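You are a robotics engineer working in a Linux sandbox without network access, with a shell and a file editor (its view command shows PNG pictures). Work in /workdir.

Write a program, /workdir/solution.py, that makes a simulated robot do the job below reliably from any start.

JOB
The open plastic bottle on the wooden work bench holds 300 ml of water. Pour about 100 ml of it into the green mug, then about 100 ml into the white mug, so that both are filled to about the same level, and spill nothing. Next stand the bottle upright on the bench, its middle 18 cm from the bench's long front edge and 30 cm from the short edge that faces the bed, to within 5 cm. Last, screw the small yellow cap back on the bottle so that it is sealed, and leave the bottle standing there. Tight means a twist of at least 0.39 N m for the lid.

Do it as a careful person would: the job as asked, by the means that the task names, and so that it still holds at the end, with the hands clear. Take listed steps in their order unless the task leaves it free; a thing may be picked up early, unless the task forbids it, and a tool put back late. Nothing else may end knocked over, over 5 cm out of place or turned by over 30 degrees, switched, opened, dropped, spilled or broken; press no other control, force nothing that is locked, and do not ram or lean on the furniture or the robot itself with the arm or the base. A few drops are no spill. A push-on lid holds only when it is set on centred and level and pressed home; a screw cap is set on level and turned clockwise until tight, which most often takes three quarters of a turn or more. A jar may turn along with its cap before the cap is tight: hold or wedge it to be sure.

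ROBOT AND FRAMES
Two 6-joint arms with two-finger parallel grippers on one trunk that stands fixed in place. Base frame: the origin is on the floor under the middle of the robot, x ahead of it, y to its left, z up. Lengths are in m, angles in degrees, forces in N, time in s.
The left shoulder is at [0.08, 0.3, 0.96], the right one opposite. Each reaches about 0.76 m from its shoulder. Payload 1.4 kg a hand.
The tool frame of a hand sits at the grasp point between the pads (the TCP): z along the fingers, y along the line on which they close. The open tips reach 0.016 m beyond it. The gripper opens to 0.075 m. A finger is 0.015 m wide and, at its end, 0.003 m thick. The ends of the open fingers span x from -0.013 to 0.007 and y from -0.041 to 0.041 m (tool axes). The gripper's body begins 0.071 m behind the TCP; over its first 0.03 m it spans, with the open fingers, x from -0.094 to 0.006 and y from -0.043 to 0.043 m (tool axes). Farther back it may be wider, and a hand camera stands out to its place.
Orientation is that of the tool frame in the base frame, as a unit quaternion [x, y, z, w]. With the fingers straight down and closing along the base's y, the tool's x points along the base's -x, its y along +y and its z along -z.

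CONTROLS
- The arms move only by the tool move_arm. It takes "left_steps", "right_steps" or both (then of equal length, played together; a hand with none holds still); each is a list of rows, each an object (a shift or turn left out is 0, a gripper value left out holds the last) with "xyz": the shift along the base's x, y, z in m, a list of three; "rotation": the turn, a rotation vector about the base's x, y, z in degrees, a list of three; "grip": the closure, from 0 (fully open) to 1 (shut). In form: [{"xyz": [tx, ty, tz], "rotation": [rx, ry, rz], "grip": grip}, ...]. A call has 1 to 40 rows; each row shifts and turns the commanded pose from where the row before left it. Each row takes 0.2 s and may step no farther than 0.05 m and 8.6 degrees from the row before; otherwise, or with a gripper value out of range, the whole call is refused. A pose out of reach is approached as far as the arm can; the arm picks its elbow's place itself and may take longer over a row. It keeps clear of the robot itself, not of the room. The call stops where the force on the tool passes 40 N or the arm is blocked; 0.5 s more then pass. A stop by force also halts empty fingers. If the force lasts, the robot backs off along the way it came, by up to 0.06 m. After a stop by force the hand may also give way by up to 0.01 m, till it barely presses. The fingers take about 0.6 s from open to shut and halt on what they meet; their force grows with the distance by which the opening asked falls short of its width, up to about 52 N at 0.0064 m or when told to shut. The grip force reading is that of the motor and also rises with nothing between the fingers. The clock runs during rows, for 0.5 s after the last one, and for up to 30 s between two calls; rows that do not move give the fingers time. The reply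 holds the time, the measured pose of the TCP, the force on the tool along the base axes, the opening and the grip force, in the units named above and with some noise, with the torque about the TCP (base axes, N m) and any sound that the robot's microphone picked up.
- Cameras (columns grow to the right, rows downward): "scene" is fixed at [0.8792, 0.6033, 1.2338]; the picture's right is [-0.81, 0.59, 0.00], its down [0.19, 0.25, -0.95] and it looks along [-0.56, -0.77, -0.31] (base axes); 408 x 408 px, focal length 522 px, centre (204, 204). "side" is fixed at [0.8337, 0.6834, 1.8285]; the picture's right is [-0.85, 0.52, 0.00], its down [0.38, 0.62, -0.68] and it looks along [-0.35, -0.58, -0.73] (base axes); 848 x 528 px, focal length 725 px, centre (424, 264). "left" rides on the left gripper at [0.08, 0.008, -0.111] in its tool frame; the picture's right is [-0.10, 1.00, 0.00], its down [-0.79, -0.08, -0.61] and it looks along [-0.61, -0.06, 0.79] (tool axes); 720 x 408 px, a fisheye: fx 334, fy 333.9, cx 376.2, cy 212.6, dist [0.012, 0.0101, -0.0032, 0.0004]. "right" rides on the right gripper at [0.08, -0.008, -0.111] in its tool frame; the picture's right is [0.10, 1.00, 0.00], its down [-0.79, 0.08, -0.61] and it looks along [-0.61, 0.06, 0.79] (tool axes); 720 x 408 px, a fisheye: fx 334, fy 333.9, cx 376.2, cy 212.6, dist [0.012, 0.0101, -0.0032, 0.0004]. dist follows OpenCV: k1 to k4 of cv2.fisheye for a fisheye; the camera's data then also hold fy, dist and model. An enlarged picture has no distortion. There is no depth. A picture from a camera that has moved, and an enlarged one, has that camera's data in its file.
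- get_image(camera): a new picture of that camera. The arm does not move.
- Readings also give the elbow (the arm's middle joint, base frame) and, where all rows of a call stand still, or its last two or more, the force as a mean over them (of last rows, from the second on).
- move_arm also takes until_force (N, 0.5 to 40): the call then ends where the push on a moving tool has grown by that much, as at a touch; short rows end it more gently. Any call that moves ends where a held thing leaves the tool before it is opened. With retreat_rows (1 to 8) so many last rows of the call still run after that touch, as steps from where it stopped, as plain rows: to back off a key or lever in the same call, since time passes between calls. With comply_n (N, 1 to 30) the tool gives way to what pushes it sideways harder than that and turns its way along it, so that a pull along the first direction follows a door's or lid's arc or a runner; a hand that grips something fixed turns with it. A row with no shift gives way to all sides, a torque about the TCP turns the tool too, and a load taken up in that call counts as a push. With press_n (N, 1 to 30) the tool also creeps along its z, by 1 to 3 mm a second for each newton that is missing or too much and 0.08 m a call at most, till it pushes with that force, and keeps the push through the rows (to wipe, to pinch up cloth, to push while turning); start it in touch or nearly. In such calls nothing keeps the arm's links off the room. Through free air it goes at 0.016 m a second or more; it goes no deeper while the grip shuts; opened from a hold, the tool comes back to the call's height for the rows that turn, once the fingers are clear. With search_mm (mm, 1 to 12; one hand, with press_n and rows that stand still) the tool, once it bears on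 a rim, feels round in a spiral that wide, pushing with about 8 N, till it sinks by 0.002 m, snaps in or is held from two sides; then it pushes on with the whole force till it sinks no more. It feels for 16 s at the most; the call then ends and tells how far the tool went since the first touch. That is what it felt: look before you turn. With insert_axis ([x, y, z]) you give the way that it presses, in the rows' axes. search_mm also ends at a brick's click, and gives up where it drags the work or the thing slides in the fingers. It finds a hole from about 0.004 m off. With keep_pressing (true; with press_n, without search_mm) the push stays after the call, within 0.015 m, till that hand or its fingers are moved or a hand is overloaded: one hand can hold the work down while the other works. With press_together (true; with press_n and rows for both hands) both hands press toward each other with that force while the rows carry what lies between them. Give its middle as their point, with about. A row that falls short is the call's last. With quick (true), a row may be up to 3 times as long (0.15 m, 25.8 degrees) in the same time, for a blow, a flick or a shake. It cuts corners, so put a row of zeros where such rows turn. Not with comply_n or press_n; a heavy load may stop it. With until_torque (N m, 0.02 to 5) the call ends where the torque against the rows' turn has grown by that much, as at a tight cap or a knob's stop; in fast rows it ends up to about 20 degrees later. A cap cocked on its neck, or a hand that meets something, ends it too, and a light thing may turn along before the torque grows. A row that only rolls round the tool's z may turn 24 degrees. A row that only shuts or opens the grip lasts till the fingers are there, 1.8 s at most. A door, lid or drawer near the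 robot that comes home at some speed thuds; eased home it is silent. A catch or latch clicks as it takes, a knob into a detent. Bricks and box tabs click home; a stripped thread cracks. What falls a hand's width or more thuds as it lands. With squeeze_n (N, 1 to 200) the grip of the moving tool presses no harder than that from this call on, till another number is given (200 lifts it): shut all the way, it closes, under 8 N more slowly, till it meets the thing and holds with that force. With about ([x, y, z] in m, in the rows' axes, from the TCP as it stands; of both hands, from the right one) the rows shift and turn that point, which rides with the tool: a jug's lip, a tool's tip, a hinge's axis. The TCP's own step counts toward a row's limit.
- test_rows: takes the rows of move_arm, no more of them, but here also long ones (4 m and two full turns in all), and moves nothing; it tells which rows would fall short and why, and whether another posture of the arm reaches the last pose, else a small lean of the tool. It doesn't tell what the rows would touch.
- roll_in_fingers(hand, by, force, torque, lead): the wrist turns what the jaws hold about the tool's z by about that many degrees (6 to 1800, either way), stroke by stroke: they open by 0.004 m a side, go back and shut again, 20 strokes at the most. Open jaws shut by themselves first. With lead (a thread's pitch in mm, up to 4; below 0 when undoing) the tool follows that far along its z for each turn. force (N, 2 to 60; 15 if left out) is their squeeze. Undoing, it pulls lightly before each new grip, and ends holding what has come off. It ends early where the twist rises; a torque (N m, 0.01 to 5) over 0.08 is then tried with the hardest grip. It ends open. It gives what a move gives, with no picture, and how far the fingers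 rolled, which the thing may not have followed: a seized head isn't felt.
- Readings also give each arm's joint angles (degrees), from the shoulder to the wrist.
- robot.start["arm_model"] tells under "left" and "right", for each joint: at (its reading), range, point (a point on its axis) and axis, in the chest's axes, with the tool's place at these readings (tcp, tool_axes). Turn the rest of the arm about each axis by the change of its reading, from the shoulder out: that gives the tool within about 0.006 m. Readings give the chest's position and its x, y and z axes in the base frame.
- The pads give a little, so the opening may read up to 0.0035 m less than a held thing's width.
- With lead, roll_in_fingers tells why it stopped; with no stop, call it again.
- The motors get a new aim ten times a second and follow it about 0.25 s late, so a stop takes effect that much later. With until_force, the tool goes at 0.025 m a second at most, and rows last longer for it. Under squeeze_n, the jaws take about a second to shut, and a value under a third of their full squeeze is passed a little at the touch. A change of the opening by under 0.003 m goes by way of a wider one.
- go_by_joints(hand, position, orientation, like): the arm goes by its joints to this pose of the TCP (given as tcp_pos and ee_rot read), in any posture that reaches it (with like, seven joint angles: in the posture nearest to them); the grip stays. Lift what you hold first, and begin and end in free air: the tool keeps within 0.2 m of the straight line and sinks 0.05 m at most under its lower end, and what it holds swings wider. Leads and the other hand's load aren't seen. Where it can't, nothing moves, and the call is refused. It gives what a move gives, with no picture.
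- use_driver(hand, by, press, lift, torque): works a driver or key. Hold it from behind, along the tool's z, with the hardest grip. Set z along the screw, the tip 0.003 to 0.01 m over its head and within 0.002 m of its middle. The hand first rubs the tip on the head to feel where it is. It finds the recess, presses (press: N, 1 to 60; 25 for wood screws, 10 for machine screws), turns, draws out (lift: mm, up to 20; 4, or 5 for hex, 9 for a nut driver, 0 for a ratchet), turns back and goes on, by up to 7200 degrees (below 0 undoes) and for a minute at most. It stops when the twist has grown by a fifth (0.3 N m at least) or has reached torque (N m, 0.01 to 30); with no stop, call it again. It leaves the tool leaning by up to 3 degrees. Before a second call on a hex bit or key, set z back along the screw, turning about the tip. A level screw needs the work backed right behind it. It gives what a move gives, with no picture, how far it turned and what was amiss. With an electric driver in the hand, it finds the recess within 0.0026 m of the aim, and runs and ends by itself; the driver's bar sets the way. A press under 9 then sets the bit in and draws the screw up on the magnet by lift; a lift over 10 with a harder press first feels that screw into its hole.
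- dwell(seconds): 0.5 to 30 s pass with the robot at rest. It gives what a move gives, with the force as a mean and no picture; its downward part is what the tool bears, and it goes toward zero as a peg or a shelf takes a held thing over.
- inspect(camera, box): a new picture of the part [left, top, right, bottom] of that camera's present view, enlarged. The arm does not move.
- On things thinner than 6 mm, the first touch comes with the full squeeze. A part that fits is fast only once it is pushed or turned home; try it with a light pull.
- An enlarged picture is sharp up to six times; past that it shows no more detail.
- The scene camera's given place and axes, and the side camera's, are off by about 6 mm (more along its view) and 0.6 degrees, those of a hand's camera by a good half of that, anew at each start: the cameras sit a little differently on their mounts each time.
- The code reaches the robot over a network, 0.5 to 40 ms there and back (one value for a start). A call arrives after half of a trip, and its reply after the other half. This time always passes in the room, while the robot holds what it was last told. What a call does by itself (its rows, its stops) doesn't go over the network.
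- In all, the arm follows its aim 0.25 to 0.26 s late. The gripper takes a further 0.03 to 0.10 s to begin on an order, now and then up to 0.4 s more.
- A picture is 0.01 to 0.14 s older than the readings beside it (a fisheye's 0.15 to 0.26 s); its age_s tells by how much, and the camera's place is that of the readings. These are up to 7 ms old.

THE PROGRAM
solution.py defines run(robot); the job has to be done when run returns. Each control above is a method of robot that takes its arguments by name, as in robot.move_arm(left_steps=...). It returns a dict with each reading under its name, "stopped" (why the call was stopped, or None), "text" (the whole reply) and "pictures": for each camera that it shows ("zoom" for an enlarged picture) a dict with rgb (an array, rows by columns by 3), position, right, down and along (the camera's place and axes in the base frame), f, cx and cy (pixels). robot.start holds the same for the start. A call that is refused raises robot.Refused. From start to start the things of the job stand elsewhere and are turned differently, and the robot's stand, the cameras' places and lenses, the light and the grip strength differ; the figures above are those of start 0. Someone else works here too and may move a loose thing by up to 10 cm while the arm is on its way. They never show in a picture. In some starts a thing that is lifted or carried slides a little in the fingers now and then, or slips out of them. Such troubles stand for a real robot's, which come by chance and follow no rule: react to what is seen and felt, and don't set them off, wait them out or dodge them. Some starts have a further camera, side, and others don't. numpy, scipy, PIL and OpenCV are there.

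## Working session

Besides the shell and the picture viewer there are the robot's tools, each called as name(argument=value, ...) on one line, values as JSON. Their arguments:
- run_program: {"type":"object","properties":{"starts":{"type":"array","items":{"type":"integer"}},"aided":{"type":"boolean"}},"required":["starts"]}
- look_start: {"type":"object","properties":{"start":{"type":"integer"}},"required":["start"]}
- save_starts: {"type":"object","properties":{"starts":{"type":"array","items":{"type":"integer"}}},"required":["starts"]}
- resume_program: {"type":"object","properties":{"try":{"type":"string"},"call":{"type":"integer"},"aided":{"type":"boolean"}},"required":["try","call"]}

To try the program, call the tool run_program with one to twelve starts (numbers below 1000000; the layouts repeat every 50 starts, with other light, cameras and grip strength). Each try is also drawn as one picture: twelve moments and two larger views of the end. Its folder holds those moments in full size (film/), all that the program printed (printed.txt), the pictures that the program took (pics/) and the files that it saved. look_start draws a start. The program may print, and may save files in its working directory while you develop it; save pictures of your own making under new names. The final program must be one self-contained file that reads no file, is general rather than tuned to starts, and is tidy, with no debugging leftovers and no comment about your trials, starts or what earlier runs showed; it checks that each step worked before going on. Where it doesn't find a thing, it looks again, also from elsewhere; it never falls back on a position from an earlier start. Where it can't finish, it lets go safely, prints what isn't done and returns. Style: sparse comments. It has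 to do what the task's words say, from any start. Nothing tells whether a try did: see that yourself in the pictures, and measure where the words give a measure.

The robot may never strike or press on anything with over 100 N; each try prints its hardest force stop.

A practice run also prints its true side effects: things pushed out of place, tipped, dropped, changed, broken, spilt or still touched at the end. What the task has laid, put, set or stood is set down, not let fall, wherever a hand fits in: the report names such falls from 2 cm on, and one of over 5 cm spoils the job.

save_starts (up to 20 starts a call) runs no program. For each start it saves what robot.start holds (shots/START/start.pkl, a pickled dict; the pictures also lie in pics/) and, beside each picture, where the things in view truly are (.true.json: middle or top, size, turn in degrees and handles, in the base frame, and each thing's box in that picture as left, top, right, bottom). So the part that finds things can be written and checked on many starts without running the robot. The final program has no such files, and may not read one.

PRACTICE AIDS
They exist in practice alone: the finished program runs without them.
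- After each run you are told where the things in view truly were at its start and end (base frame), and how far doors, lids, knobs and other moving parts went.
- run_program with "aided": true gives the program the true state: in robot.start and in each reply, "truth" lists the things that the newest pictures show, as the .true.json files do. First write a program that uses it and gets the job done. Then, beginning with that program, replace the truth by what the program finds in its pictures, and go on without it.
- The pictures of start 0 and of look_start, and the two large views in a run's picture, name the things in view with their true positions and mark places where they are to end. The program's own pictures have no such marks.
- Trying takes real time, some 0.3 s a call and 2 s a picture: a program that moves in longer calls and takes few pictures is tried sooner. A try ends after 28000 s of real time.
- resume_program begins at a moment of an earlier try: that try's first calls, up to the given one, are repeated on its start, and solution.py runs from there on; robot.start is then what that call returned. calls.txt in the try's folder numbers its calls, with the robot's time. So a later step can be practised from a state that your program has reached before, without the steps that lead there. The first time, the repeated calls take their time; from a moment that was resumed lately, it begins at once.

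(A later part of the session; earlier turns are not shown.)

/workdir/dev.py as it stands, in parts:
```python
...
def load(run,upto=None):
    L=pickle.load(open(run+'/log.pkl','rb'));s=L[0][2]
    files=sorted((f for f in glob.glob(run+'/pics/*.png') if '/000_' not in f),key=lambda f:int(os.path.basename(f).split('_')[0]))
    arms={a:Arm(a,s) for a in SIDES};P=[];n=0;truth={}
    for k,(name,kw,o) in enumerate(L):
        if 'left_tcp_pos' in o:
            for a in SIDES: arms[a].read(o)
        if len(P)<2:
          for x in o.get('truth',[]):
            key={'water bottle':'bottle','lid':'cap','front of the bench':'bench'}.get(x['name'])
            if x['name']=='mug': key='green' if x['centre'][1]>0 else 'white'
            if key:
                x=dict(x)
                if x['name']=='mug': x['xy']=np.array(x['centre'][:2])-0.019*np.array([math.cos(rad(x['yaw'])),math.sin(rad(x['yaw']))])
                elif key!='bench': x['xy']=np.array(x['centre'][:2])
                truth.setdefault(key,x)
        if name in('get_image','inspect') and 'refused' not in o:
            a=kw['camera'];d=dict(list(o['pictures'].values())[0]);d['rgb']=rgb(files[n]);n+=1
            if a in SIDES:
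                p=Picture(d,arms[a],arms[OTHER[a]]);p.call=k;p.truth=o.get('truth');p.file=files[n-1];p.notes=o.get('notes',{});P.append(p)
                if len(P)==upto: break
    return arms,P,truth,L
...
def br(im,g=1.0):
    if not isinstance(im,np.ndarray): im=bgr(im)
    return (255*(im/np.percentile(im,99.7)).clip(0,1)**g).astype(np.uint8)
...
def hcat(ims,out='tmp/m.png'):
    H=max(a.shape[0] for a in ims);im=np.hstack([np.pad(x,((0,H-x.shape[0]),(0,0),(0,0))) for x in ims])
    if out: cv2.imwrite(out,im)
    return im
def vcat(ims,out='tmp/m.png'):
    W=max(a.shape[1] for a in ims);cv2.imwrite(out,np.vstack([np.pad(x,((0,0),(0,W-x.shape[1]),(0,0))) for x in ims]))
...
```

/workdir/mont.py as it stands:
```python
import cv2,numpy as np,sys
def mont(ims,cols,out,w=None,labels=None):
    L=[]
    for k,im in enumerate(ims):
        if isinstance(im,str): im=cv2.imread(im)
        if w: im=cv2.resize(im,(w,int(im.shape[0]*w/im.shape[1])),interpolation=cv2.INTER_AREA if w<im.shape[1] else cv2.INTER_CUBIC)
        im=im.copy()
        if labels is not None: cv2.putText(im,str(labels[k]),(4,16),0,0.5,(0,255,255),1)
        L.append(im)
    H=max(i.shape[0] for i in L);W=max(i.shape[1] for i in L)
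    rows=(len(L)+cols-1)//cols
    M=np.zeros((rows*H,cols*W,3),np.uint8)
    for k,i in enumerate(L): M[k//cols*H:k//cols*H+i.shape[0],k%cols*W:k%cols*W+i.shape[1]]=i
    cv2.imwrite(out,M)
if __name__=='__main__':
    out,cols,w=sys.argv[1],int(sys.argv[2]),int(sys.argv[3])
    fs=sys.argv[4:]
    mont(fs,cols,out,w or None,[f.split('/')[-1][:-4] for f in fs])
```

```bash
cd /workdir; grep -v review runs/021_start0/say.txt | grep -v "sight.*mug" | cut -c1-190
```

```text
green mug [0.4531 0.1601] 0.8172
white mug [ 0.3908 -0.2365] 0.8147
bottle [ 0.5334 -0.0779] 0.7233
cap [0.6381 0.0819] 0.8268
survey {'green mug': array([0.4526, 0.1583]), 'white mug': array([ 0.3896, -0.2371]), 'bottle': array([ 0.5334, -0.0796]), 'cap': array([0.6393, 0.0811])} [0.4622 0.0016]
  sight 49 label [ 0.5318 -0.0795  0.7603] 1.0 1.0 1.0
  sight 53 label [ 0.532  -0.0797  0.7593] 0.8281 0.8281 1.0
grip right 0.0595 30.5 <[0.532, -0.08, 0.866] 0 -166>
  hold 64 0.9705 0.0001 0.1229 0.0595 [ 0.5327 -0.0802  0.885 ] 0.1187 <[0.531, -0.08, 0.885] 0 -166>
fill green mug right 1.0424 1.048 1.0449 [140. -45.]
  hold 66 0.896 0.0003 0.3134 0.0595 [ 0.5324 -0.0288  0.8925] 0.4591 <[0.531, -0.029, 0.893] 1 -141>
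  hold 69 0.8935 0.0003 0.31 0.0595 [0.5362 0.0215 0.8919] 0.2253 <[0.536, 0.021, 0.892] 0 -116>
  hold 72 0.8857 0.0002 0.1772 0.0595 [0.5449 0.0685 0.8915] 0.7225 <[0.545, 0.068, 0.892] 1 -92>
  hold 75 0.894 0.0003 0.2001 0.0595 [0.5454 0.0785 0.8919] 0.7031 <[0.545, 0.078, 0.892] 1 -87>
  level 92.0 0.0 0.6468 None 0.0023 0 <[0.546, 0.079, 0.892] 1 -86>
  hold 80 0.9325 0.0004 0.2634 0.0595 [0.535  0.0873 0.863 ] 49.4806 <[0.535, 0.086, 0.862] 50 -98>
  level 97.7 50 49.4805 None 0.001 [-0.002   0.0013  0.0092] <[0.535, 0.086, 0.862] 50 -98>
  hold 83 0.9215 0.0003 0.2357 0.0595 [0.5428 0.0824 0.8556] 67.4645 <[0.543, 0.081, 0.855] 68 -110>
  level 100.0 68 67.4645 None 0.0004 [-0.0028  0.0013 -0.0013] <[0.543, 0.081, 0.855] 68 -110>
  hold 86 0.9107 0.0002 0.1006 0.0595 [0.5432 0.0797 0.8567] 73.5067 <[0.543, 0.078, 0.856] 74 -115>
  level 101.3 74 73.5068 None 0.001 [-0.0015  0.0022  0.0047] <[0.543, 0.078, 0.856] 74 -115>
  level 103.7 79.0 78.5621 None 0.0011 [-0.0014  0.0014  0.0028] <[0.545, 0.079, 0.865] 79 -120>
  level 104.5 79.45 79.1929 None 0.0019 [-0.0013  0.0011  0.0029] <[0.544, 0.079, 0.866] 79 -120>
  level 105.4 79.9 79.1973 None 0.0016 [-0.0014  0.001   0.002 ] <[0.544, 0.079, 0.866] 79 -120>
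  level 106.2 80.35 79.659 None 0.0019 [-0.0012  0.0006 -0.0013] <[0.544, 0.079, 0.87] 80 -121>
  hold 96 0.9217 0.0003 0.1602 0.0595 [0.5442 0.0804 0.8697] 79.7314 <[0.544, 0.079, 0.87] 80 -121>
  level 107.4 80.8 80.4866 None 0.0013 [-0.0014  0.0012 -0.0003] <[0.544, 0.079, 0.87] 81 -121>
  level 108.2 81.25 80.7678 None 0.0009 [-0.0009  0.001  -0.0003] <[0.544, 0.079, 0.871] 81 -122>
  level 109.1 81.7 81.3218 None 0.0009 [-0.0009  0.001   0.    ] <[0.544, 0.079, 0.871] 81 -122>
  level 110.0 82.15 81.8782 None 0.0015 [-0.001   0.0012  0.0004] <[0.544, 0.078, 0.871] 82 -123>
  hold 105 0.92 0.0004 0.1411 0.0595 [0.5441 0.0796 0.871 ] 81.8485 <[0.544, 0.078, 0.871] 82 -123>
  level 111.0 82.6 82.3549 None 0.0009 [-0.0003  0.0003  0.0011] <[0.543, 0.079, 0.872] 82 -123>
  level 111.8 83.05 82.3567 None 0.0005 [-0.0003  0.0005  0.0004] <[0.543, 0.079, 0.872] 82 -123>
  level 112.7 83.5 82.9793 None 0.0022 [-0.0005  0.0007  0.0006] <[0.543, 0.079, 0.872] 83 -124>
  level 113.5 83.95 83.7443 None 0.0015 [-0.0004  0.0009  0.0008] <[0.544, 0.079, 0.873] 84 -125>
  hold 114 0.9182 0.0004 0.1217 0.0595 [0.5437 0.0801 0.8728] 83.7102 <[0.544, 0.079, 0.873] 84 -125>
  level 114.6 84.4 83.9656 None 0.0003 [-0.0002  0.0008  0.0005] <[0.543, 0.079, 0.874] 84 -125>
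  level 115.4 84.85 84.5484 None 0.0004 [-0.0005  0.0008  0.0005] <[0.544, 0.079, 0.875] 85 -125>
  level 116.3 85.3 84.9502 None 0.0088 [-0.0003  0.0008  0.0006] <[0.544, 0.079, 0.875] 85 -126>
  level 117.1 85.75 85.5983 None 0.0193 [-0.0005  0.0009  0.0002] <[0.544, 0.079, 0.876] 86 -126>
  hold 123 0.9039 0.0004 0.1215 0.0595 [0.544  0.0803 0.8755] 85.5826 <[0.544, 0.079, 0.876] 86 -126>
  level 118.2 86.2 85.6363 29.5089 0.0233 [-0.0006  0.001  -0.    ] <[0.544, 0.079, 0.876] 86 -126>
  level 119.0 86.65 86.121 36.3336 0.0302 [-0.001   0.0011 -0.001 ] <[0.544, 0.079, 0.878] 86 -127>
  level 119.9 87.0806 86.5425 48.0812 0.0331 [-0.0014  0.0015 -0.001 ] <[0.545, 0.079, 0.878] 87 -127>
  level 120.8 87.239 87.1089 56.7732 0.0292 [-0.0004  0.0013 -0.0001] <[0.544, 0.079, 0.878] 87 -128>
  hold 132 0.8909 0.0004 0.0823 0.0595 [0.5438 0.0801 0.8777] 87.0974 <[0.544, 0.079, 0.878] 87 -128>
  level 121.8 87.3301 87.1213 68.4185 0.0289 [-0.0001  0.001  -0.0008] <[0.544, 0.08, 0.878] 87 -128>
  level 122.6 87.4101 87.1314 72.4047 0.0279 [-0.0002  0.0009 -0.0007] <[0.544, 0.08, 0.879] 87 -128>
  level 123.5 87.4901 87.1395 78.2019 0.0302 [ 0.0001  0.0012 -0.0006] <[0.543, 0.079, 0.878] 87 -128>
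  level 124.3 87.5701 87.1322 78.3742 0.0286 [0.0007 0.0014 0.0007] <[0.543, 0.079, 0.877] 87 -128>
  level 125.1 87.6501 87.1306 84.9126 0.028 [0.0008 0.0013 0.0006] <[0.543, 0.079, 0.877] 87 -128>
  level 126.0 87.7301 87.5601 90.7098 0.0297 [0.0016 0.0016 0.0017] <[0.542, 0.079, 0.877] 88 -128>
  level 126.8 87.8101 87.5866 89.5551 0.0317 [0.0015 0.0012 0.0011] <[0.542, 0.079, 0.877] 88 -128>
  level 127.6 87.8901 87.5736 96.0077 0.0282 [0.0014 0.001  0.0008] <[0.542, 0.079, 0.877] 88 -128>
  level 128.5 87.9701 87.5814 95.7945 0.0277 [0.0013 0.0008 0.0002] <[0.542, 0.08, 0.879] 88 -128>
  level 129.3 88.0501 87.6552 103.132 0.027 [0.0008 0.0007 0.    ] <[0.542, 0.08, 0.879] 88 -128>
  level 132.9 79.0501 79.5235 103.102 0.0415 [ 0.0061 -0.0055 -0.0064] <[0.539, 0.086, 0.877] 80 -120>
  level 132.9 79.0501 79.5235 103.3201 0.0424 [ 0.0061 -0.0055 -0.0064] <[0.539, 0.086, 0.877] 80 -120>
fill white mug right 1.0399 1.0464 1.0399 [100. -45.]
  hold 160 0.8912 0.0004 0.0687 0.0595 [0.5435 0.0858 0.9364] 0.9053 <[0.542, 0.085, 0.936] 1 -86>
  hold 163 0.8952 0.0004 0.1007 0.0595 [0.5333 0.0625 0.9872] 0.1677 <[0.532, 0.063, 0.986] 1 -88>
  hold 166 0.8867 0.0004 0.06 0.0595 [0.5192 0.0072 0.99  ] 0.303 <[0.518, 0.007, 0.99] 0 -93>
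  hold 169 0.8855 0.0004 0.0864 0.0595 [ 0.5024 -0.0479  0.9918] 0.0358 <[0.502, -0.048, 0.991] 0 -98>
  hold 172 0.8817 0.0004 0.0409 0.0595 [ 0.486  -0.1033  0.9922] 0.2259 <[0.485, -0.103, 0.992] 0 -103>
  hold 175 0.8867 0.0004 0.0933 0.0595 [ 0.4704 -0.1582  0.9935] 0.1338 <[0.47, -0.158, 0.993] 0 -108>
  hold 178 0.8759 0.0005 0.0447 0.0595 [ 0.4551 -0.2145  0.9938] 0.2544 <[0.454, -0.215, 0.994] 0 -113>
  hold 181 0.8572 0.0005 0.0612 0.0595 [ 0.4356 -0.2696  0.9901] 0.8171 <[0.434, -0.269, 0.99] 1 -118>
  hold 184 0.8591 0.0004 0.0362 0.0595 [ 0.4174 -0.3232  0.9948] 0.4353 <[0.416, -0.323, 0.995] 0 -123>
  hold 187 0.8579 0.0004 0.0736 0.0595 [ 0.411  -0.3518  0.9598] 0.4922 <[0.41, -0.351, 0.96] 0 -126>
  hold 190 0.856 0.0007 0.3851 0.0595 [ 0.4117 -0.3525  0.9041] 0.8056 <[0.41, -0.352, 0.904] 0 -126>
  hold 193 0.8547 0.0008 0.4551 0.0595 [ 0.4115 -0.3526  0.8893] 0.8534 <[0.41, -0.352, 0.89] 0 -126>
  level 177.6 0.0 0.8233 None 0.0013 0 <[0.41, -0.352, 0.889] 0 -126>
  hold 198 0.9181 0.0007 0.3322 0.0595 [ 0.4084 -0.3439  0.8715] 48.884 <[0.407, -0.344, 0.872] 48 -138>
  level 183.4 50 48.884 None 0.0013 [-0.0013  0.0025  0.0002] <[0.407, -0.344, 0.872] 48 -138>
  hold 201 0.8686 0.0005 0.1353 0.0595 [ 0.4114 -0.3514  0.858 ] 67.3936 <[0.41, -0.352, 0.859] 67 -150>
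  level 186.1 68 67.3938 None 0.0013 [-0.0025  0.0012 -0.0036] <[0.41, -0.352, 0.859] 67 -150>
  hold 204 0.8417 0.0005 0.1025 0.0595 [ 0.409  -0.3535  0.8578] 73.0247 <[0.407, -0.354, 0.858] 73 -154>
  level 187.3 74 73.0247 None 0.0011 [-0.      0.0009  0.0027] <[0.407, -0.354, 0.858] 73 -154>
  level 191.7 83.9148 83.3643 None 0.0008 [-0.0016  0.0006  0.0008] <[0.409, -0.355, 0.873] 83 -164>
  level 192.6 84.3648 83.7657 None 0.0011 [-0.0016  0.0003  0.0009] <[0.409, -0.355, 0.873] 83 -164>
  level 193.4 84.8148 84.298 None 0.001 [-0.0004  0.0009  0.0017] <[0.409, -0.355, 0.873] 84 -165>
  level 194.3 85.2648 84.7689 None 0.0012 [0.0002 0.0007 0.002 ] <[0.408, -0.355, 0.873] 84 -165>
  hold 214 0.9148 0.0006 0.163 0.0595 [ 0.4096 -0.3552  0.8726] 84.7548 <[0.408, -0.355, 0.873] 84 -165>
  level 195.4 85.7148 85.2848 None 0.0007 [-0.0003  0.0004  0.0021] <[0.408, -0.355, 0.874] 85 -166>
  level 196.2 86.1648 85.4035 None 0.0014 [-0.0007  0.0007  0.0006] <[0.408, -0.355, 0.875] 85 -166>
  level 197.0 86.6148 86.1558 None 0.0008 [-0.0004  0.001  -0.0004] <[0.409, -0.355, 0.877] 86 -166>
  level 197.9 87.0648 86.4892 None 0.0006 [-0.0006  0.0015 -0.0003] <[0.409, -0.356, 0.878] 86 -167>
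  hold 223 0.9131 0.0006 0.1073 0.0595 [ 0.41   -0.3558  0.8768] 86.4606 <[0.409, -0.356, 0.878] 86 -167>
  level 199.0 87.5148 87.1074 None 0.001 [-0.0006  0.0005 -0.0002] <[0.408, -0.355, 0.878] 87 -167>
  level 199.8 87.9648 87.3854 None 0.0009 [-0.0008  0.001  -0.0003] <[0.408, -0.355, 0.879] 87 -168>
  level 200.7 88.4148 87.9998 None 0.0011 [-0.001   0.0001 -0.0004] <[0.409, -0.355, 0.88] 88 -169>
  level 201.5 88.8648 88.5477 None 0.0019 [-0.0003  0.0006 -0.0002] <[0.409, -0.355, 0.88] 88 -169>
  hold 232 0.909 0.0006 0.1207 0.0595 [ 0.4101 -0.3547  0.8793] 88.5346 <[0.409, -0.355, 0.88] 88 -169>
  level 202.7 89.3148 89.016 None 0.0007 [-0.0002  0.0002  0.    ] <[0.408, -0.355, 0.881] 89 -169>
  level 203.5 89.7648 89.515 None 0.004 [-0.0004  0.0008 -0.0002] <[0.408, -0.355, 0.882] 89 -170>
  level 204.4 90.2148 89.9963 22.3959 0.0269 [-0.0004  0.0011  0.0001] <[0.408, -0.355, 0.882] 90 -170>
  level 205.2 90.6648 90.1196 28.1568 0.0369 [0.0001 0.0008 0.0001] <[0.408, -0.355, 0.882] 90 -170>
  hold 241 0.9005 0.0006 0.1109 0.0595 [ 0.4094 -0.3546  0.8812] 90.1306 <[0.408, -0.355, 0.882] 90 -170>
  level 206.3 91.1148 90.6957 30.7698 0.0321 [-0.0003  0.0009 -0.0001] <[0.408, -0.355, 0.883] 90 -171>
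  level 207.1 91.5648 91.0328 38.7863 0.0646 [-0.0003  0.0004 -0.    ] <[0.408, -0.354, 0.884] 91 -171>
  level 208.0 91.9497 91.3188 46.7179 0.0657 [-0.0005  0.0004 -0.    ] <[0.408, -0.354, 0.885] 91 -172>
  level 208.8 92.2369 91.9774 52.0549 0.0617 [-0.0006  0.0011 -0.0002] <[0.408, -0.355, 0.886] 92 -172>
  hold 250 0.8988 0.0006 0.105 0.0595 [ 0.4097 -0.3546  0.8849] 91.9926 <[0.408, -0.355, 0.886] 92 -172>
  level 209.8 92.4362 91.9961 64.484 0.0676 [-0.0004  0.0009 -0.0004] <[0.408, -0.354, 0.886] 92 -172>
  level 210.7 92.5162 92.1681 63.6736 0.0682 [-0.0002  0.0003 -0.0001] <[0.408, -0.353, 0.886] 92 -172>
  level 211.5 92.6577 92.1732 73.8225 0.0595 [-0.0001 -0.0002 -0.0001] <[0.408, -0.353, 0.886] 92 -172>
  level 212.3 92.7377 92.3128 74.2954 0.064 [-0.0001  0.0001  0.    ] <[0.408, -0.354, 0.886] 92 -172>
  hold 259 0.8915 0.0006 0.1123 0.0592 [ 0.4096 -0.3533  0.8853] 92.3074 <[0.408, -0.354, 0.886] 92 -172>
  level 213.4 92.8472 92.3254 82.4684 0.0443 [-0.0001 -0.0001 -0.    ] <[0.408, -0.354, 0.886] 92 -172>
  level 214.2 92.9272 92.3299 84.2488 0.0639 [-0.0001 -0.     -0.    ] <[0.408, -0.354, 0.886] 92 -172>
  level 215.1 93.0072 92.3832 86.4343 0.0747 [-0.0001 -0.0001  0.0001] <[0.408, -0.353, 0.886] 92 -172>
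  level 215.9 93.0872 92.5885 85.045 0.0721 [-0.0001 -0.0001  0.0002] <[0.408, -0.353, 0.887] 92 -173>
  level 216.7 93.1954 92.5891 89.2161 0.0694 [ 0.0001 -0.0001  0.0004] <[0.408, -0.353, 0.887] 92 -173>
  level 217.6 93.2754 92.5897 90.9399 0.0725 [ 0.0002 -0.0001  0.0005] <[0.408, -0.353, 0.887] 92 -173>
  level 218.4 93.3554 92.7992 91.1949 0.0606 [0.0003 0.0002 0.0007] <[0.408, -0.353, 0.887] 92 -173>
  level 219.3 93.4354 92.7988 91.3489 0.0685 [0.0004 0.0002 0.0007] <[0.408, -0.353, 0.887] 93 -173>
  level 220.1 93.5154 93.0067 99.393 0.0592 [0.0003 0.     0.0009] <[0.407, -0.353, 0.887] 93 -173>
  level 223.7 84.5154 84.9404 95.2866 0.0673 [ 0.0025 -0.0031 -0.0009] <[0.407, -0.352, 0.878] 85 -165>
  level 223.7 84.5154 84.9404 95.0333 0.0698 [ 0.0025 -0.0031 -0.0009] <[0.407, -0.352, 0.878] 85 -165>
  level 227.3 92.5154 91.7656 94.9951 0.0687 [-0.0014  0.0014 -0.0011] <[0.409, -0.355, 0.886] 91 -172>
  level 228.1 92.5954 92.3977 95.0597 0.0668 [-0.0008  0.0011 -0.0004] <[0.409, -0.355, 0.887] 92 -172>
  level 229.0 92.6754 92.3978 95.1181 0.0683 [-0.0008  0.0011 -0.0004] <[0.409, -0.355, 0.887] 92 -172>
  level 229.8 92.7554 92.3958 95.1095 0.0679 [-0.0007  0.0011 -0.0003] <[0.409, -0.355, 0.887] 92 -172>
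  level 230.6 92.8354 92.3958 95.032 0.0671 [-0.0007  0.0011 -0.0003] <[0.409, -0.354, 0.887] 92 -172>
  level 231.5 92.9154 92.3955 95.1406 0.0681 [-0.0007  0.0011 -0.0003] <[0.409, -0.354, 0.887] 92 -172>
  level 232.3 92.9954 92.3956 95.0881 0.0664 [-0.0007  0.0011 -0.0003] <[0.409, -0.354, 0.887] 92 -172>
  level 233.2 93.0754 92.4607 95.0128 0.0677 [-0.0008  0.0013 -0.0003] <[0.409, -0.354, 0.887] 92 -172>
  level 234.0 93.1554 92.5225 95.1424 0.0674 [-0.0006  0.001  -0.0001] <[0.409, -0.354, 0.887] 92 -172>
  level 234.8 93.2354 92.8325 95.192 0.0686 [-0.0005  0.0004 -0.0001] <[0.409, -0.354, 0.888] 93 -173>
  level 235.7 93.3154 92.8442 103.2797 0.0709 [-0.0006  0.0004 -0.0003] <[0.409, -0.354, 0.888] 93 -173>
  level 239.3 84.3154 84.6636 96.6619 0.0693 [ 0.0023 -0.0018 -0.0014] <[0.408, -0.353, 0.878] 84 -164>
  level 239.3 84.3154 84.6636 96.7352 0.0699 [ 0.0023 -0.0018 -0.0014] <[0.408, -0.353, 0.878] 84 -164>
  hold 312 0.8599 0.0006 0.1383 0.0592 [ 0.4091 -0.3506  0.9367] 0.9071 <[0.408, -0.35, 0.937] 1 -126>
  hold 315 0.8601 0.0005 0.1482 0.0592 [ 0.41  -0.351  0.991] 0.8283 <[0.409, -0.351, 0.991] 1 -126>
  hold 318 0.8508 0.0005 0.1436 0.0592 [ 0.4195 -0.294   0.9958] 0.1516 <[0.419, -0.294, 0.996] 0 -129>
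  hold 321 0.8575 0.0005 0.2003 0.0592 [ 0.4296 -0.2352  0.9964] 0.2323 <[0.429, -0.236, 0.996] 0 -132>
  hold 324 0.8464 0.0006 0.1785 0.0592 [ 0.4372 -0.1765  1.0004] 0.5242 <[0.436, -0.177, 1.001] 0 -135>
  hold 327 0.8609 0.0005 0.1443 0.0592 [ 0.4429 -0.1186  0.9948] 0.3412 <[0.442, -0.119, 0.995] 0 -138>
  hold 330 0.8605 0.0006 0.1703 0.0592 [ 0.4526 -0.0611  0.9955] 0.426 <[0.451, -0.061, 0.996] 0 -141>
  hold 333 0.8666 0.0006 0.0903 0.0592 [ 0.4619 -0.0018  0.9974] 0.2981 <[0.461, -0.002, 0.998] 1 -144>
  hold 336 0.8789 0.0005 0.1417 0.0592 [0.4652 0.0009 0.9492] 0.7007 <[0.464, 0.001, 0.949] 1 -144>
  hold 339 0.8645 0.0005 0.156 0.0592 [0.4648 0.0014 0.8922] 0.5392 <[0.464, 0.001, 0.892] 1 -144>
  down 0.001 0.0004 <[0.464, 0.001, 0.867] 0 -144>
  down 0.006 0.0005 <[0.465, 0.002, 0.867] 0 -144>
stood [0.4665 0.0029] <[0.466, 0.002, 0.866] 0 -144>
  sight 367 cap [0.6402 0.0815 0.7593] 0.7625 0.7625 1.0
  sight 375 cap [0.6409 0.0806 0.7588] 0.6625 0.5875 1.0
  sight 378 cap [0.6403 0.0814 0.7592] 0.4583 0.375 1.0
cap left 0.0305 [0.0094 0.     0.016 ] 42.0 <[0.64, 0.08, 0.767] 0 -90>
  sight 403 label [0.4654 0.002  0.7605] 0.9844 0.9844 1.0
  sight 408 label [0.4641 0.0017 0.759 ] 0.8594 0.8594 1.0
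grip right 0.0575 51.5 <[0.467, 0.002, 0.867] 0 -145>
  sight 415 ring [0.4694 0.0008 0.7616] 0.6875 0.7031 1.0
  sight 418 ring [0.4694 0.0012 0.7617] 0.7422 0.7812 1.0
  sight 427 cap [0.4683 0.0025 0.9742] 0.5375 0.5375 0.7125
  sight 427 ring [0.4699 0.0012 0.7617] 0.6406 0.625 1.0
seat -0.0015 0.0005 [0.4704 0.0008 0.9734] <[0.468, -0.001, 0.98] 1 -106> <[0.468, 0.001, 0.867] 0 -145>
  sight 429 ring [ 0.4713 -0.0009  0.7608] 0.6172 0.6562 1.0
  sight 432 ring [0.4708 0.0005 0.7618] 0.7422 0.7969 1.0
  sight 441 cap [0.4721 0.0001 0.9738] 0.575 0.575 0.7125
  sight 441 ring [0.47   0.0015 0.7609] 0.6875 0.6719 1.0
seat -0.004 0.0001 [ 0.4735 -0.001   0.973 ] <[0.472, -0.003, 0.98] 2 -106> <[0.468, 0.002, 0.867] 0 -145>
  sight 443 ring [0.4709 0.0001 0.7603] 0.6328 0.6094 1.0
  sight 446 ring [0.4697 0.002  0.7623] 0.7188 0.75 1.0
  sight 454 cap [0.4706 0.001  0.974 ] 0.55 0.55 0.725
  sight 454 ring [0.4702 0.0021 0.7611] 0.7188 0.6875 1.0
seat 0.001 0.0001 [ 0.472  -0.0004  0.973 ] <[0.47, -0.002, 0.98] 2 -106> <[0.468, 0.002, 0.867] 0 -145>
  sight 456 ring [0.4711 0.0007 0.7604] 0.6094 0.625 1.0
  sight 459 ring [0.4703 0.0025 0.7619] 0.7266 0.7656 1.0
  sight 467 cap [0.4686 0.0031 0.9682] 0.5375 0.5375 0.7125
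  sight 467 ring [0.4663 0.0071 0.7644] 0.6094 0.6094 1.0
seat -0.0025 0.0092 [0.4699 0.0025 0.9674] <[0.468, 0.001, 0.973] 0 -106> <[0.468, 0.002, 0.867] 0 -146>
  sight 471 cap [0.4718 0.0009 0.967 ] 0.6 0.6375 1.0
  turn 8 0.0972 [ 0.0985 -0.096 ] <[0.469, 0.0, 0.973] 1 -113> <[0.469, 0.001, 0.867] 1 -146>
  turn 16 0.0485 [0.0998 0.0028] <[0.469, 0.0, 0.973] 1 -121> <[0.469, 0.001, 0.867] 1 -146>
  turn 24 0.1022 [ 0.1457 -0.0588] <[0.468, 0.001, 0.973] 0 -129> <[0.468, 0.001, 0.867] 0 -146>
  turn 32 0.0882 [ 0.1371 -0.0394] <[0.468, 0.001, 0.973] 0 -137> <[0.468, 0.001, 0.867] 0 -146>
  turn 40 0.0441 [0.0962 0.0081] <[0.468, 0.001, 0.973] 1 -145> <[0.468, 0.001, 0.867] 0 -146>
  turn 48 0.0596 [ 0.0911 -0.028 ] <[0.468, 0.0, 0.973] 1 -153> <[0.468, 0.001, 0.867] 1 -146>
  turn 56 0.128 [ 0.1592 -0.0969] <[0.468, 0.0, 0.973] 1 -161> <[0.468, 0.001, 0.867] 1 -146>
  turn 64 0.0871 [ 0.1245 -0.0496] <[0.468, 0.0, 0.973] 1 -169> <[0.468, 0.001, 0.867] 1 -146>
  turn 65 0.0634 [0.1823 0.0555] <[0.467, 0.0, 0.973] 1 -171> <[0.468, 0.001, 0.867] 1 -146>
  sight 487 cap [ 0.4746 -0.0029  0.9658] 0.5875 0.5875 1.0
  turn 73 0.0825 [ 0.1451 -0.0198] <[0.468, -0.001, 0.973] 1 -178> <[0.469, 0.001, 0.867] 1 -146>
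  turn 81 0.127 [ 0.1597 -0.0943] <[0.468, -0.001, 0.972] 1 174> <[0.469, 0.001, 0.867] 1 -146>
  turn 89 0.075 [ 0.1137 -0.0363] <[0.467, 0.0, 0.972] 1 167> <[0.468, 0.001, 0.867] 1 -146>
  turn 97 0.072 [ 0.1394 -0.0047] <[0.467, 0.0, 0.972] 1 158> <[0.468, 0.001, 0.867] 1 -146>
  turn 105 0.093 [ 0.1682 -0.0177] <[0.467, 0.0, 0.972] 1 150> <[0.468, 0.001, 0.867] 1 -146>
  turn 113 0.0631 [ 0.0955 -0.0307] <[0.467, 0.0, 0.972] 1 142> <[0.468, 0.001, 0.867] 1 -146>
  turn 121 0.0818 [ 0.1072 -0.0565] <[0.467, 0.0, 0.972] 1 134> <[0.468, 0.001, 0.867] 1 -146>
  turn 129 0.0991 [ 0.1471 -0.0511] <[0.467, -0.001, 0.972] 1 126> <[0.468, 0.001, 0.867] 1 -146>
  turn 130 0.0658 [ 0.1036 -0.028 ] <[0.467, -0.001, 0.972] 1 125> <[0.468, 0.001, 0.867] 1 -146>
  sight 502 cap [ 0.4699 -0.0003  0.9661] 0.625 0.6375 1.0
  turn 138 0.0729 [ 0.1302 -0.0156] <[0.467, -0.001, 0.972] 1 118> <[0.468, 0.001, 0.867] 1 -146>
  turn 146 0.1147 [ 0.176  -0.0534] <[0.467, -0.001, 0.972] 1 110> <[0.468, 0.001, 0.867] 1 -146>
  turn 154 0.0658 [ 0.1298 -0.0018] <[0.466, 0.0, 0.972] 1 102> <[0.468, 0.001, 0.867] 1 -146>
  turn 162 0.097 [ 0.1759 -0.0181] <[0.466, 0.0, 0.972] 1 94> <[0.468, 0.001, 0.867] 1 -146>
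  turn 170 0.1082 [ 0.1385 -0.0779] <[0.466, 0.0, 0.972] 1 86> <[0.468, 0.001, 0.867] 1 -146>
  turn 178 0.0606 [0.1327 0.0115] <[0.466, 0.0, 0.971] 1 78> <[0.468, 0.001, 0.867] 1 -146>
  turn 186 0.0743 [ 0.1304 -0.0183] <[0.467, 0.0, 0.971] 1 70> <[0.468, 0.001, 0.867] 1 -146>
  turn 194 0.0786 [ 0.1368 -0.0204] <[0.467, -0.001, 0.971] 1 62> <[0.468, 0.001, 0.867] 1 -146>
  turn 195 0.0721 [ 0.1109 -0.0334] <[0.467, -0.001, 0.971] 1 61> <[0.468, 0.001, 0.867] 1 -146>
  sight 522 cap [ 0.4699 -0.0006  0.9659] 0.6625 0.6625 1.0
  turn 203 0.1163 [ 0.1917 -0.0408] <[0.467, -0.001, 0.971] 1 54> <[0.469, 0.001, 0.867] 1 -146>
  turn 211 0.0914 [ 0.1148 -0.0681] <[0.467, -0.001, 0.971] 1 46> <[0.469, 0.001, 0.867] 1 -146>
  turn 219 0.0776 [ 0.1269 -0.0283] <[0.466, 0.0, 0.971] 1 38> <[0.468, 0.001, 0.867] 1 -146>
  turn 227 0.0823 [ 0.1453 -0.0192] <[0.466, 0.0, 0.971] 2 30> <[0.468, 0.001, 0.867] 1 -146>
  turn 235 0.0228 [0.09   0.0443] <[0.466, 0.0, 0.971] 2 22> <[0.468, 0.001, 0.867] 1 -146>
  turn 243 0.0249 [ 0.0377 -0.0121] <[0.466, 0.0, 0.971] 2 14> <[0.468, 0.001, 0.867] 1 -146>
  turn 251 0.2273 [ 0.3374 -0.1172] <[0.467, -0.001, 0.971] 1 6> <[0.469, 0.001, 0.867] 1 -146>
  turn 254 0.2945 [ 0.3749 -0.2141] <[0.467, -0.001, 0.971] 2 4> <[0.469, 0.001, 0.867] 1 -146>
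  turn 256 0.3771 [ 0.5195 -0.2347] <[0.467, -0.001, 0.971] 1 1> <[0.469, 0.001, 0.867] 1 -146>
  turn 259 0.4361 [ 0.5271 -0.3451] <[0.467, -0.001, 0.971] 1 -1> <[0.469, 0.001, 0.867] 1 -146>
  turn 260 0.4353 [ 0.495  -0.3756] <[0.467, -0.001, 0.971] 1 -2> <[0.469, 0.001, 0.867] 1 -146>
  sight 542 cap [ 0.473  -0.0029  0.964 ] 0.5125 0.5125 1.0
  turn 268 0.543 [ 0.597 -0.489] <[0.469, -0.002, 0.97] 1 -7> <[0.471, -0.001, 0.867] 1 -148>
  turn 271 0.6007 [ 0.675  -0.5265] <[0.47, -0.002, 0.97] 1 -9> <[0.471, -0.001, 0.867] 1 -148>
  turn 273 0.6285 [ 0.6344 -0.6227] <[0.47, -0.002, 0.97] 1 -11> <[0.471, -0.001, 0.867] 1 -148>
```

View /workdir/runs/021_start0/film.png

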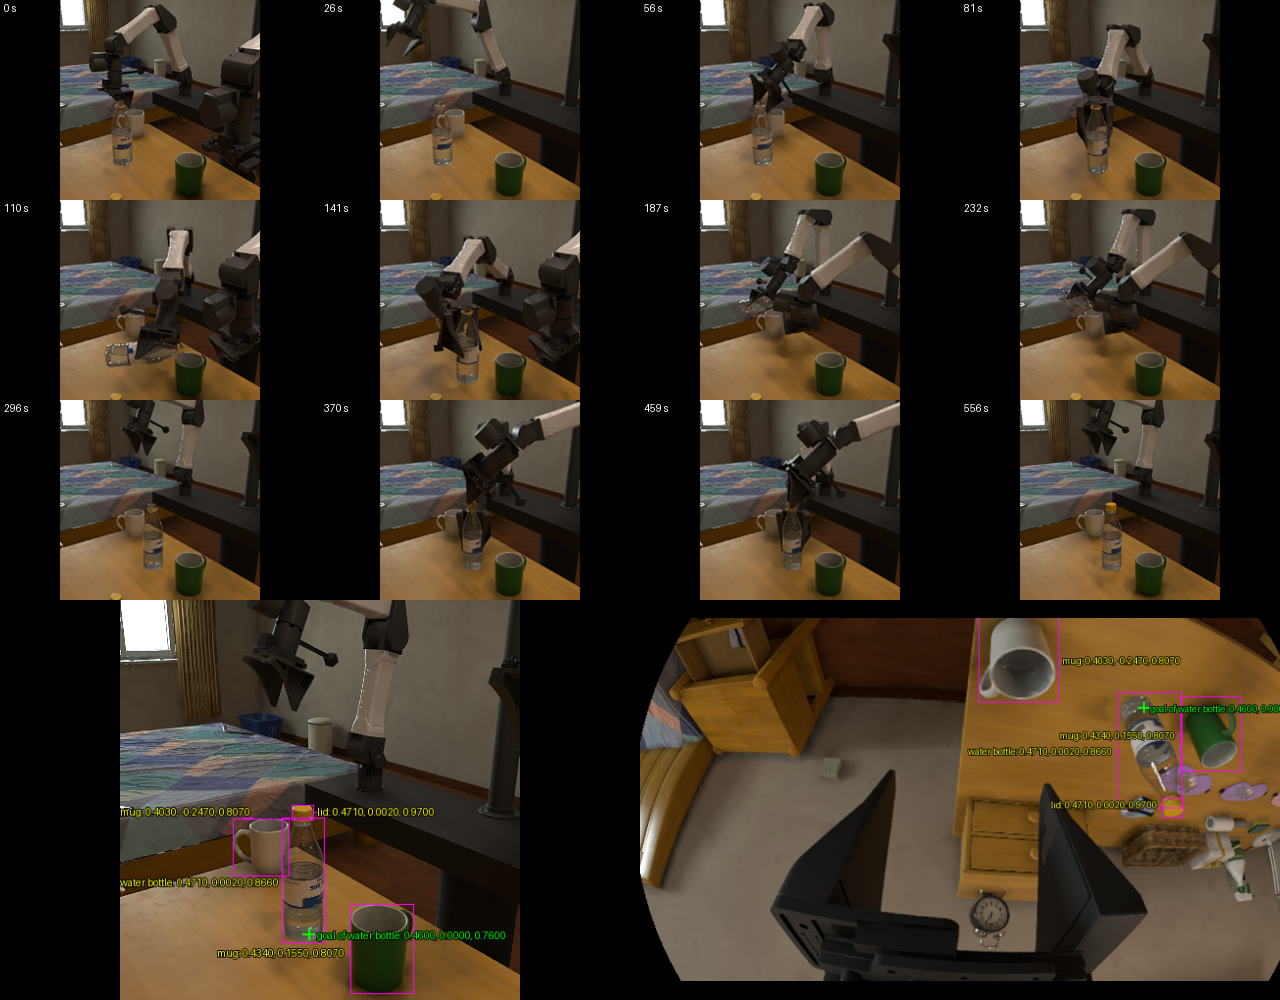

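```bash
cd /workdir; ls runs/021_start0/film; grep -v "level\|hold\|turn " runs/021_start34/say.txt | grep -v "sight.*mug" | cut -c1-170 | awk '/review/{n++; last=$0; if (n%1==0) print; next}{print}' | head -120
```

```text
00_0s.png
01_26s.png
02_56s.png
03_81s.png
04_110s.png
05_141s.png
06_187s.png
07_232s.png
08_296s.png
09_370s.png
10_459s.png
11_556s.png
green mug [0.3614 0.2421] 0.8548
white mug [ 0.3612 -0.1688] 0.8165
bottle [ 0.4971 -0.0846] 0.737
cap [0.6366 0.0827] 0.7866
survey {'green mug': array([0.3628, 0.2452]), 'white mug': array([ 0.3613, -0.1667]), 'bottle': array([ 0.4977, -0.0841]), 'cap': array([0.6378, 0.0816])} [0.4615 0.0021]
  review 33 2 (0.38, 2) (0.81, 1) (0.73, 2) (0.88, 1)
  review 36 2 (0.38, 2) (0.78, 3) (0.71, 2) (0.79, 3)
  review 39 2 (0.38, 2) (0.49, 2) (0.78, 2) (0.82, 4)
  review 42 2 (0.38, 2) (0.22, 135) (0.67, 4) (0.53, 2)
  review 45 2 (0.38, 2) (0.04, 2) (0.46, 3) (0.65, 2)
  sight 46 label [ 0.4935 -0.0829  0.7584] 0.9375 0.9062 1.0
  sight 49 label [ 0.4948 -0.0832  0.7589] 0.8594 0.8438 1.0
grip right 0.0577 33.1 <[0.498, -0.084, 0.867] 1 -70>
fill green mug right 1.0437 1.0075 1.0397 [150. -45.]
  review 60 1 (0.4, 2) (0.31, 1) - (0.84, 4)
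  review 63 1 (0.4, 2) (0.42, 1) - (0.84, 3)
  review 66 1 (0.4, 2) (0.47, 2) - (0.87, 4)
  review 69 1 (0.4, 2) (0.61, 2) - (0.0, 0)
  review 72 1 (0.38, 2) (0.77, 3) - (0.0, 0)
  review 75 1 (0.38, 2) (0.77, 3) - (0.0, 0)
TROUBLE 78 the green mug does not show where it should
  review 80 1 (0.81, 56) (0.8, 5) - (0.0, 0)
  review 82 2 (0.81, 3) (0.77, 5) - (0.81, 4)
fill green mug right 1.0397 0.9972 1.0397 [140. -45.]
  review 86 1 (0.82, 3) (0.81, 3) - (0.0, 0)
fill white mug right 1.0399 1.0413 1.0399 [100. -45.]
  review 183 1 (0.84, 3) (0.79, 3) - (0.0, 0)
  review 186 1 (0.84, 3) (0.79, 3) - (0.0, 0)
  review 189 1 (0.84, 3) (0.79, 3) - (0.87, 5)
  review 192 1 (0.84, 3) (0.79, 2) - (0.84, 5)
  review 195 1 (0.82, 3) (0.79, 2) - (0.84, 4)
  review 198 1 (0.84, 3) (0.79, 2) - (0.84, 4)
  review 201 1 (0.84, 3) (0.77, 2) - (0.87, 5)
  review 204 1 (0.84, 3) (0.77, 2) - (0.87, 4)
  review 207 1 (0.84, 3) (0.55, 2) - (0.87, 5)
  review 210 1 (0.84, 3) (0.56, 2) - (0.87, 5)
  review 302 1 (0.82, 3) (0.64, 3) - (0.87, 5)
  review 305 1 (0.82, 3) (0.77, 3) - (0.87, 5)
  review 308 1 (0.84, 3) (0.76, 2) - (0.87, 5)
  review 311 1 (0.82, 3) (0.75, 2) - (0.87, 5)
  review 314 1 (0.84, 3) (0.77, 3) - (0.84, 4)
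  review 317 1 (0.84, 3) (0.66, 3) - (0.87, 4)
  review 320 1 (0.84, 3) (0.65, 3) - (0.87, 4)
  review 323 1 (0.84, 3) (0.65, 3) - (0.87, 4)
  review 326 1 (0.84, 3) (0.31, 4) - (0.87, 4)
  down 0.001 0.002 <[0.461, 0.002, 0.867] 1 -19>
  down 0.006 0.0017 <[0.462, 0.003, 0.867] 1 -19>
stood [0.4645 0.0065] <[0.464, 0.003, 0.866] 0 -19>
  review 335 2 (0.86, 4) (0.55, 1) (0.66, 3) (0.88, 3)
  review 339 2 (0.62, 6) (0.55, 1) (0.67, 1) (0.88, 5)
  review 342 2 (0.62, 6) (0.55, 1) (0.62, 1) (0.87, 2)
  review 345 2 (0.62, 6) (0.55, 1) (0.71, 1) (0.85, 4)
  review 348 2 (0.62, 6) (0.55, 1) (0.66, 1) (0.86, 2)
  review 351 2 (0.62, 7) (0.55, 1) (0.72, 1) (0.86, 2)
  review 354 2 (0.62, 7) (0.55, 1) (0.72, 2) (0.82, 3)
  sight 355 cap [0.6403 0.0803 0.7609] 0.7625 0.75 1.0
  sight 360 cap [0.6426 0.0794 0.7598] 0.55 0.55 1.0
  sight 363 cap [0.6474 0.0776 0.7581] 0.3375 0.375 1.0
cap left 0.0307 [0.01   0.     0.0163] 42.0 <[0.639, 0.078, 0.767] 0 -90>
  review 376 1 (0.47, 5) (0.29, 1) (0.65, 1) -
  review 378 1 (0.67, 16) (0.26, 2) (0.7, 5) -
TROUBLE 378 the green mug is not where it was
  review 380 1 (0.79, 15) (0.56, 2) (0.68, 1) -
  review 382 2 (0.81, 4) (0.54, 2) (0.75, 2) -
  review 386 1 (0.49, 5) (0.25, 0) (0.61, 2) -
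  review 388 1 (0.7, 7) (0.35, 1) (0.69, 3) -
  review 390 1 (0.31, 103) (0.19, 57) (0.56, 3) -
  review 392 1 (0.27, 11) (0.28, 82) (0.32, 2) -
  review 394 1 (0.29, 4) (0.1, 12) (0.46, 4) -
  sight 395 label [0.4638 0.0032 0.7595] 0.9844 0.9844 1.0
  sight 398 label [0.4647 0.0041 0.7612] 0.8906 0.8906 1.0
grip right 0.0581 59.8 <[0.464, 0.003, 0.867] 0 -20>
  sight 407 ring [ 0.4715 -0.0063  0.7585] 0.6875 0.7031 1.0
  sight 410 ring [ 0.4772 -0.0103  0.7538] 0.4531 0.1562 1.0
TROUBLE 410 the ring does not show where it should
  review 415 1 (0.79, 1) (0.56, 2) (0.75, 7) -
  review 419 1 (0.47, 6) (0.37, 1) (0.68, 8) -
  review 421 1 (0.64, 5) (0.37, 1) (0.69, 9) -
TROUBLE 421 the bottle is not where it was
  review 423 1 (0.84, 4) (0.56, 2) (0.72, 6) -
  review 426 1 (0.48, 4) (0.26, 2) (0.65, 2) -
  review 428 1 (0.65, 7) (0.25, 1) (0.68, 1) -
  review 430 1 (0.26, 125) (0.3, 9) (0.56, 1) -
  review 432 1 (0.24, 7) (0.36, 25) (0.31, 2) -
  review 434 1 (0.28, 6) (0.24, 27) (0.32, 10) -
  sight 435 label [0.4566 0.0036 0.759 ] 0.9375 0.9062 1.0
  sight 443 label [0.4564 0.0037 0.7588] 0.875 0.875 1.0
grip right 0.0577 59.4 <[0.457, 0.003, 0.867] 0 -16>
  sight 451 ring [ 0.4643 -0.0021  0.7592] 0.6562 0.6406 1.0
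  sight 458 ring [ 0.4633 -0.001   0.7603] 0.6484 0.6406 1.0
  sight 465 cap [ 0.4669 -0.0037  0.9649] 0.4125 0.425 0.75
  sight 465 ring [ 0.4625 -0.0008  0.7604] 0.5625 0.5312 1.0
seat -0.0015 0.0085 [ 0.4627 -0.0002  0.9652] <[0.456, 0.004, 0.974] 0 -106> <[0.457, 0.003, 0.867] 0 -16>
  sight 469 cap [ 0.463  -0.0002  0.9664] 0.4625 0.4875 1.0
  sight 484 cap [0.4604 0.0008 0.9655] 0.575 0.5625 1.0
  sight 501 cap [ 0.4634 -0.0007  0.966 ] 0.6 0.5625 1.0
  sight 520 cap [0.4598 0.0006 0.9666] 0.6125 0.6125 1.0
  sight 538 cap [ 0.462  -0.0003  0.9646] 0.5375 0.5375 1.0
  review 555 2 (0.87, 1) (0.79, 3) (0.75, 6) -
```

```bash
cd /workdir; cat > tmp/v1.py <<'E'
import sys;sys.path.insert(0,'/workdir')
from dev import *
def pics(run):
    L=pickle.load(open(run+'/log.pkl','rb'))
    files=sorted((f for f in glob.glob(run+'/pics/*.png') if '/000_' not in f),key=lambda f:int(os.path.basename(f).split('_')[0]))
    ks=[k for k,x in enumerate(L) if x[0] in('get_image','inspect') and 'refused' not in x[2]]
    return dict(zip(ks,files[len(files)-len(ks):]))
if __name__=='__main__':
    run=sys.argv[1];F=pics(run);H=int(sys.argv[2]);ims=[]
    for k in sys.argv[3:]:
        k=max(j for j in F if j<=int(k));im=br(cv2.imread(F[k]),0.8);im=cv2.resize(im,None,fx=H/im.shape[0],fy=H/im.shape[0],interpolation=cv2.INTER_AREA)
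        cv2.putText(im,str(k),(3,14),0,0.5,(0,255,255));ims.append(im)
    rows=[[]]
    for im in ims:
        if sum(x.shape[1] for x in rows[-1])+im.shape[1]>1400: rows.append([])
        rows[-1].append(im)
    vcat([hcat(r,None) for r in rows])
E
python3 tmp/v1.py runs/021_start0 440 49 403 156 307 130 250; ls runs/021_start0/pics | wc -l; du -sh runs/021_start0; df -h /workdir | tail -1
```

```text
474
123M	runs/021_start0
/dev/vda        252G  7.2G   75G   9% /
```

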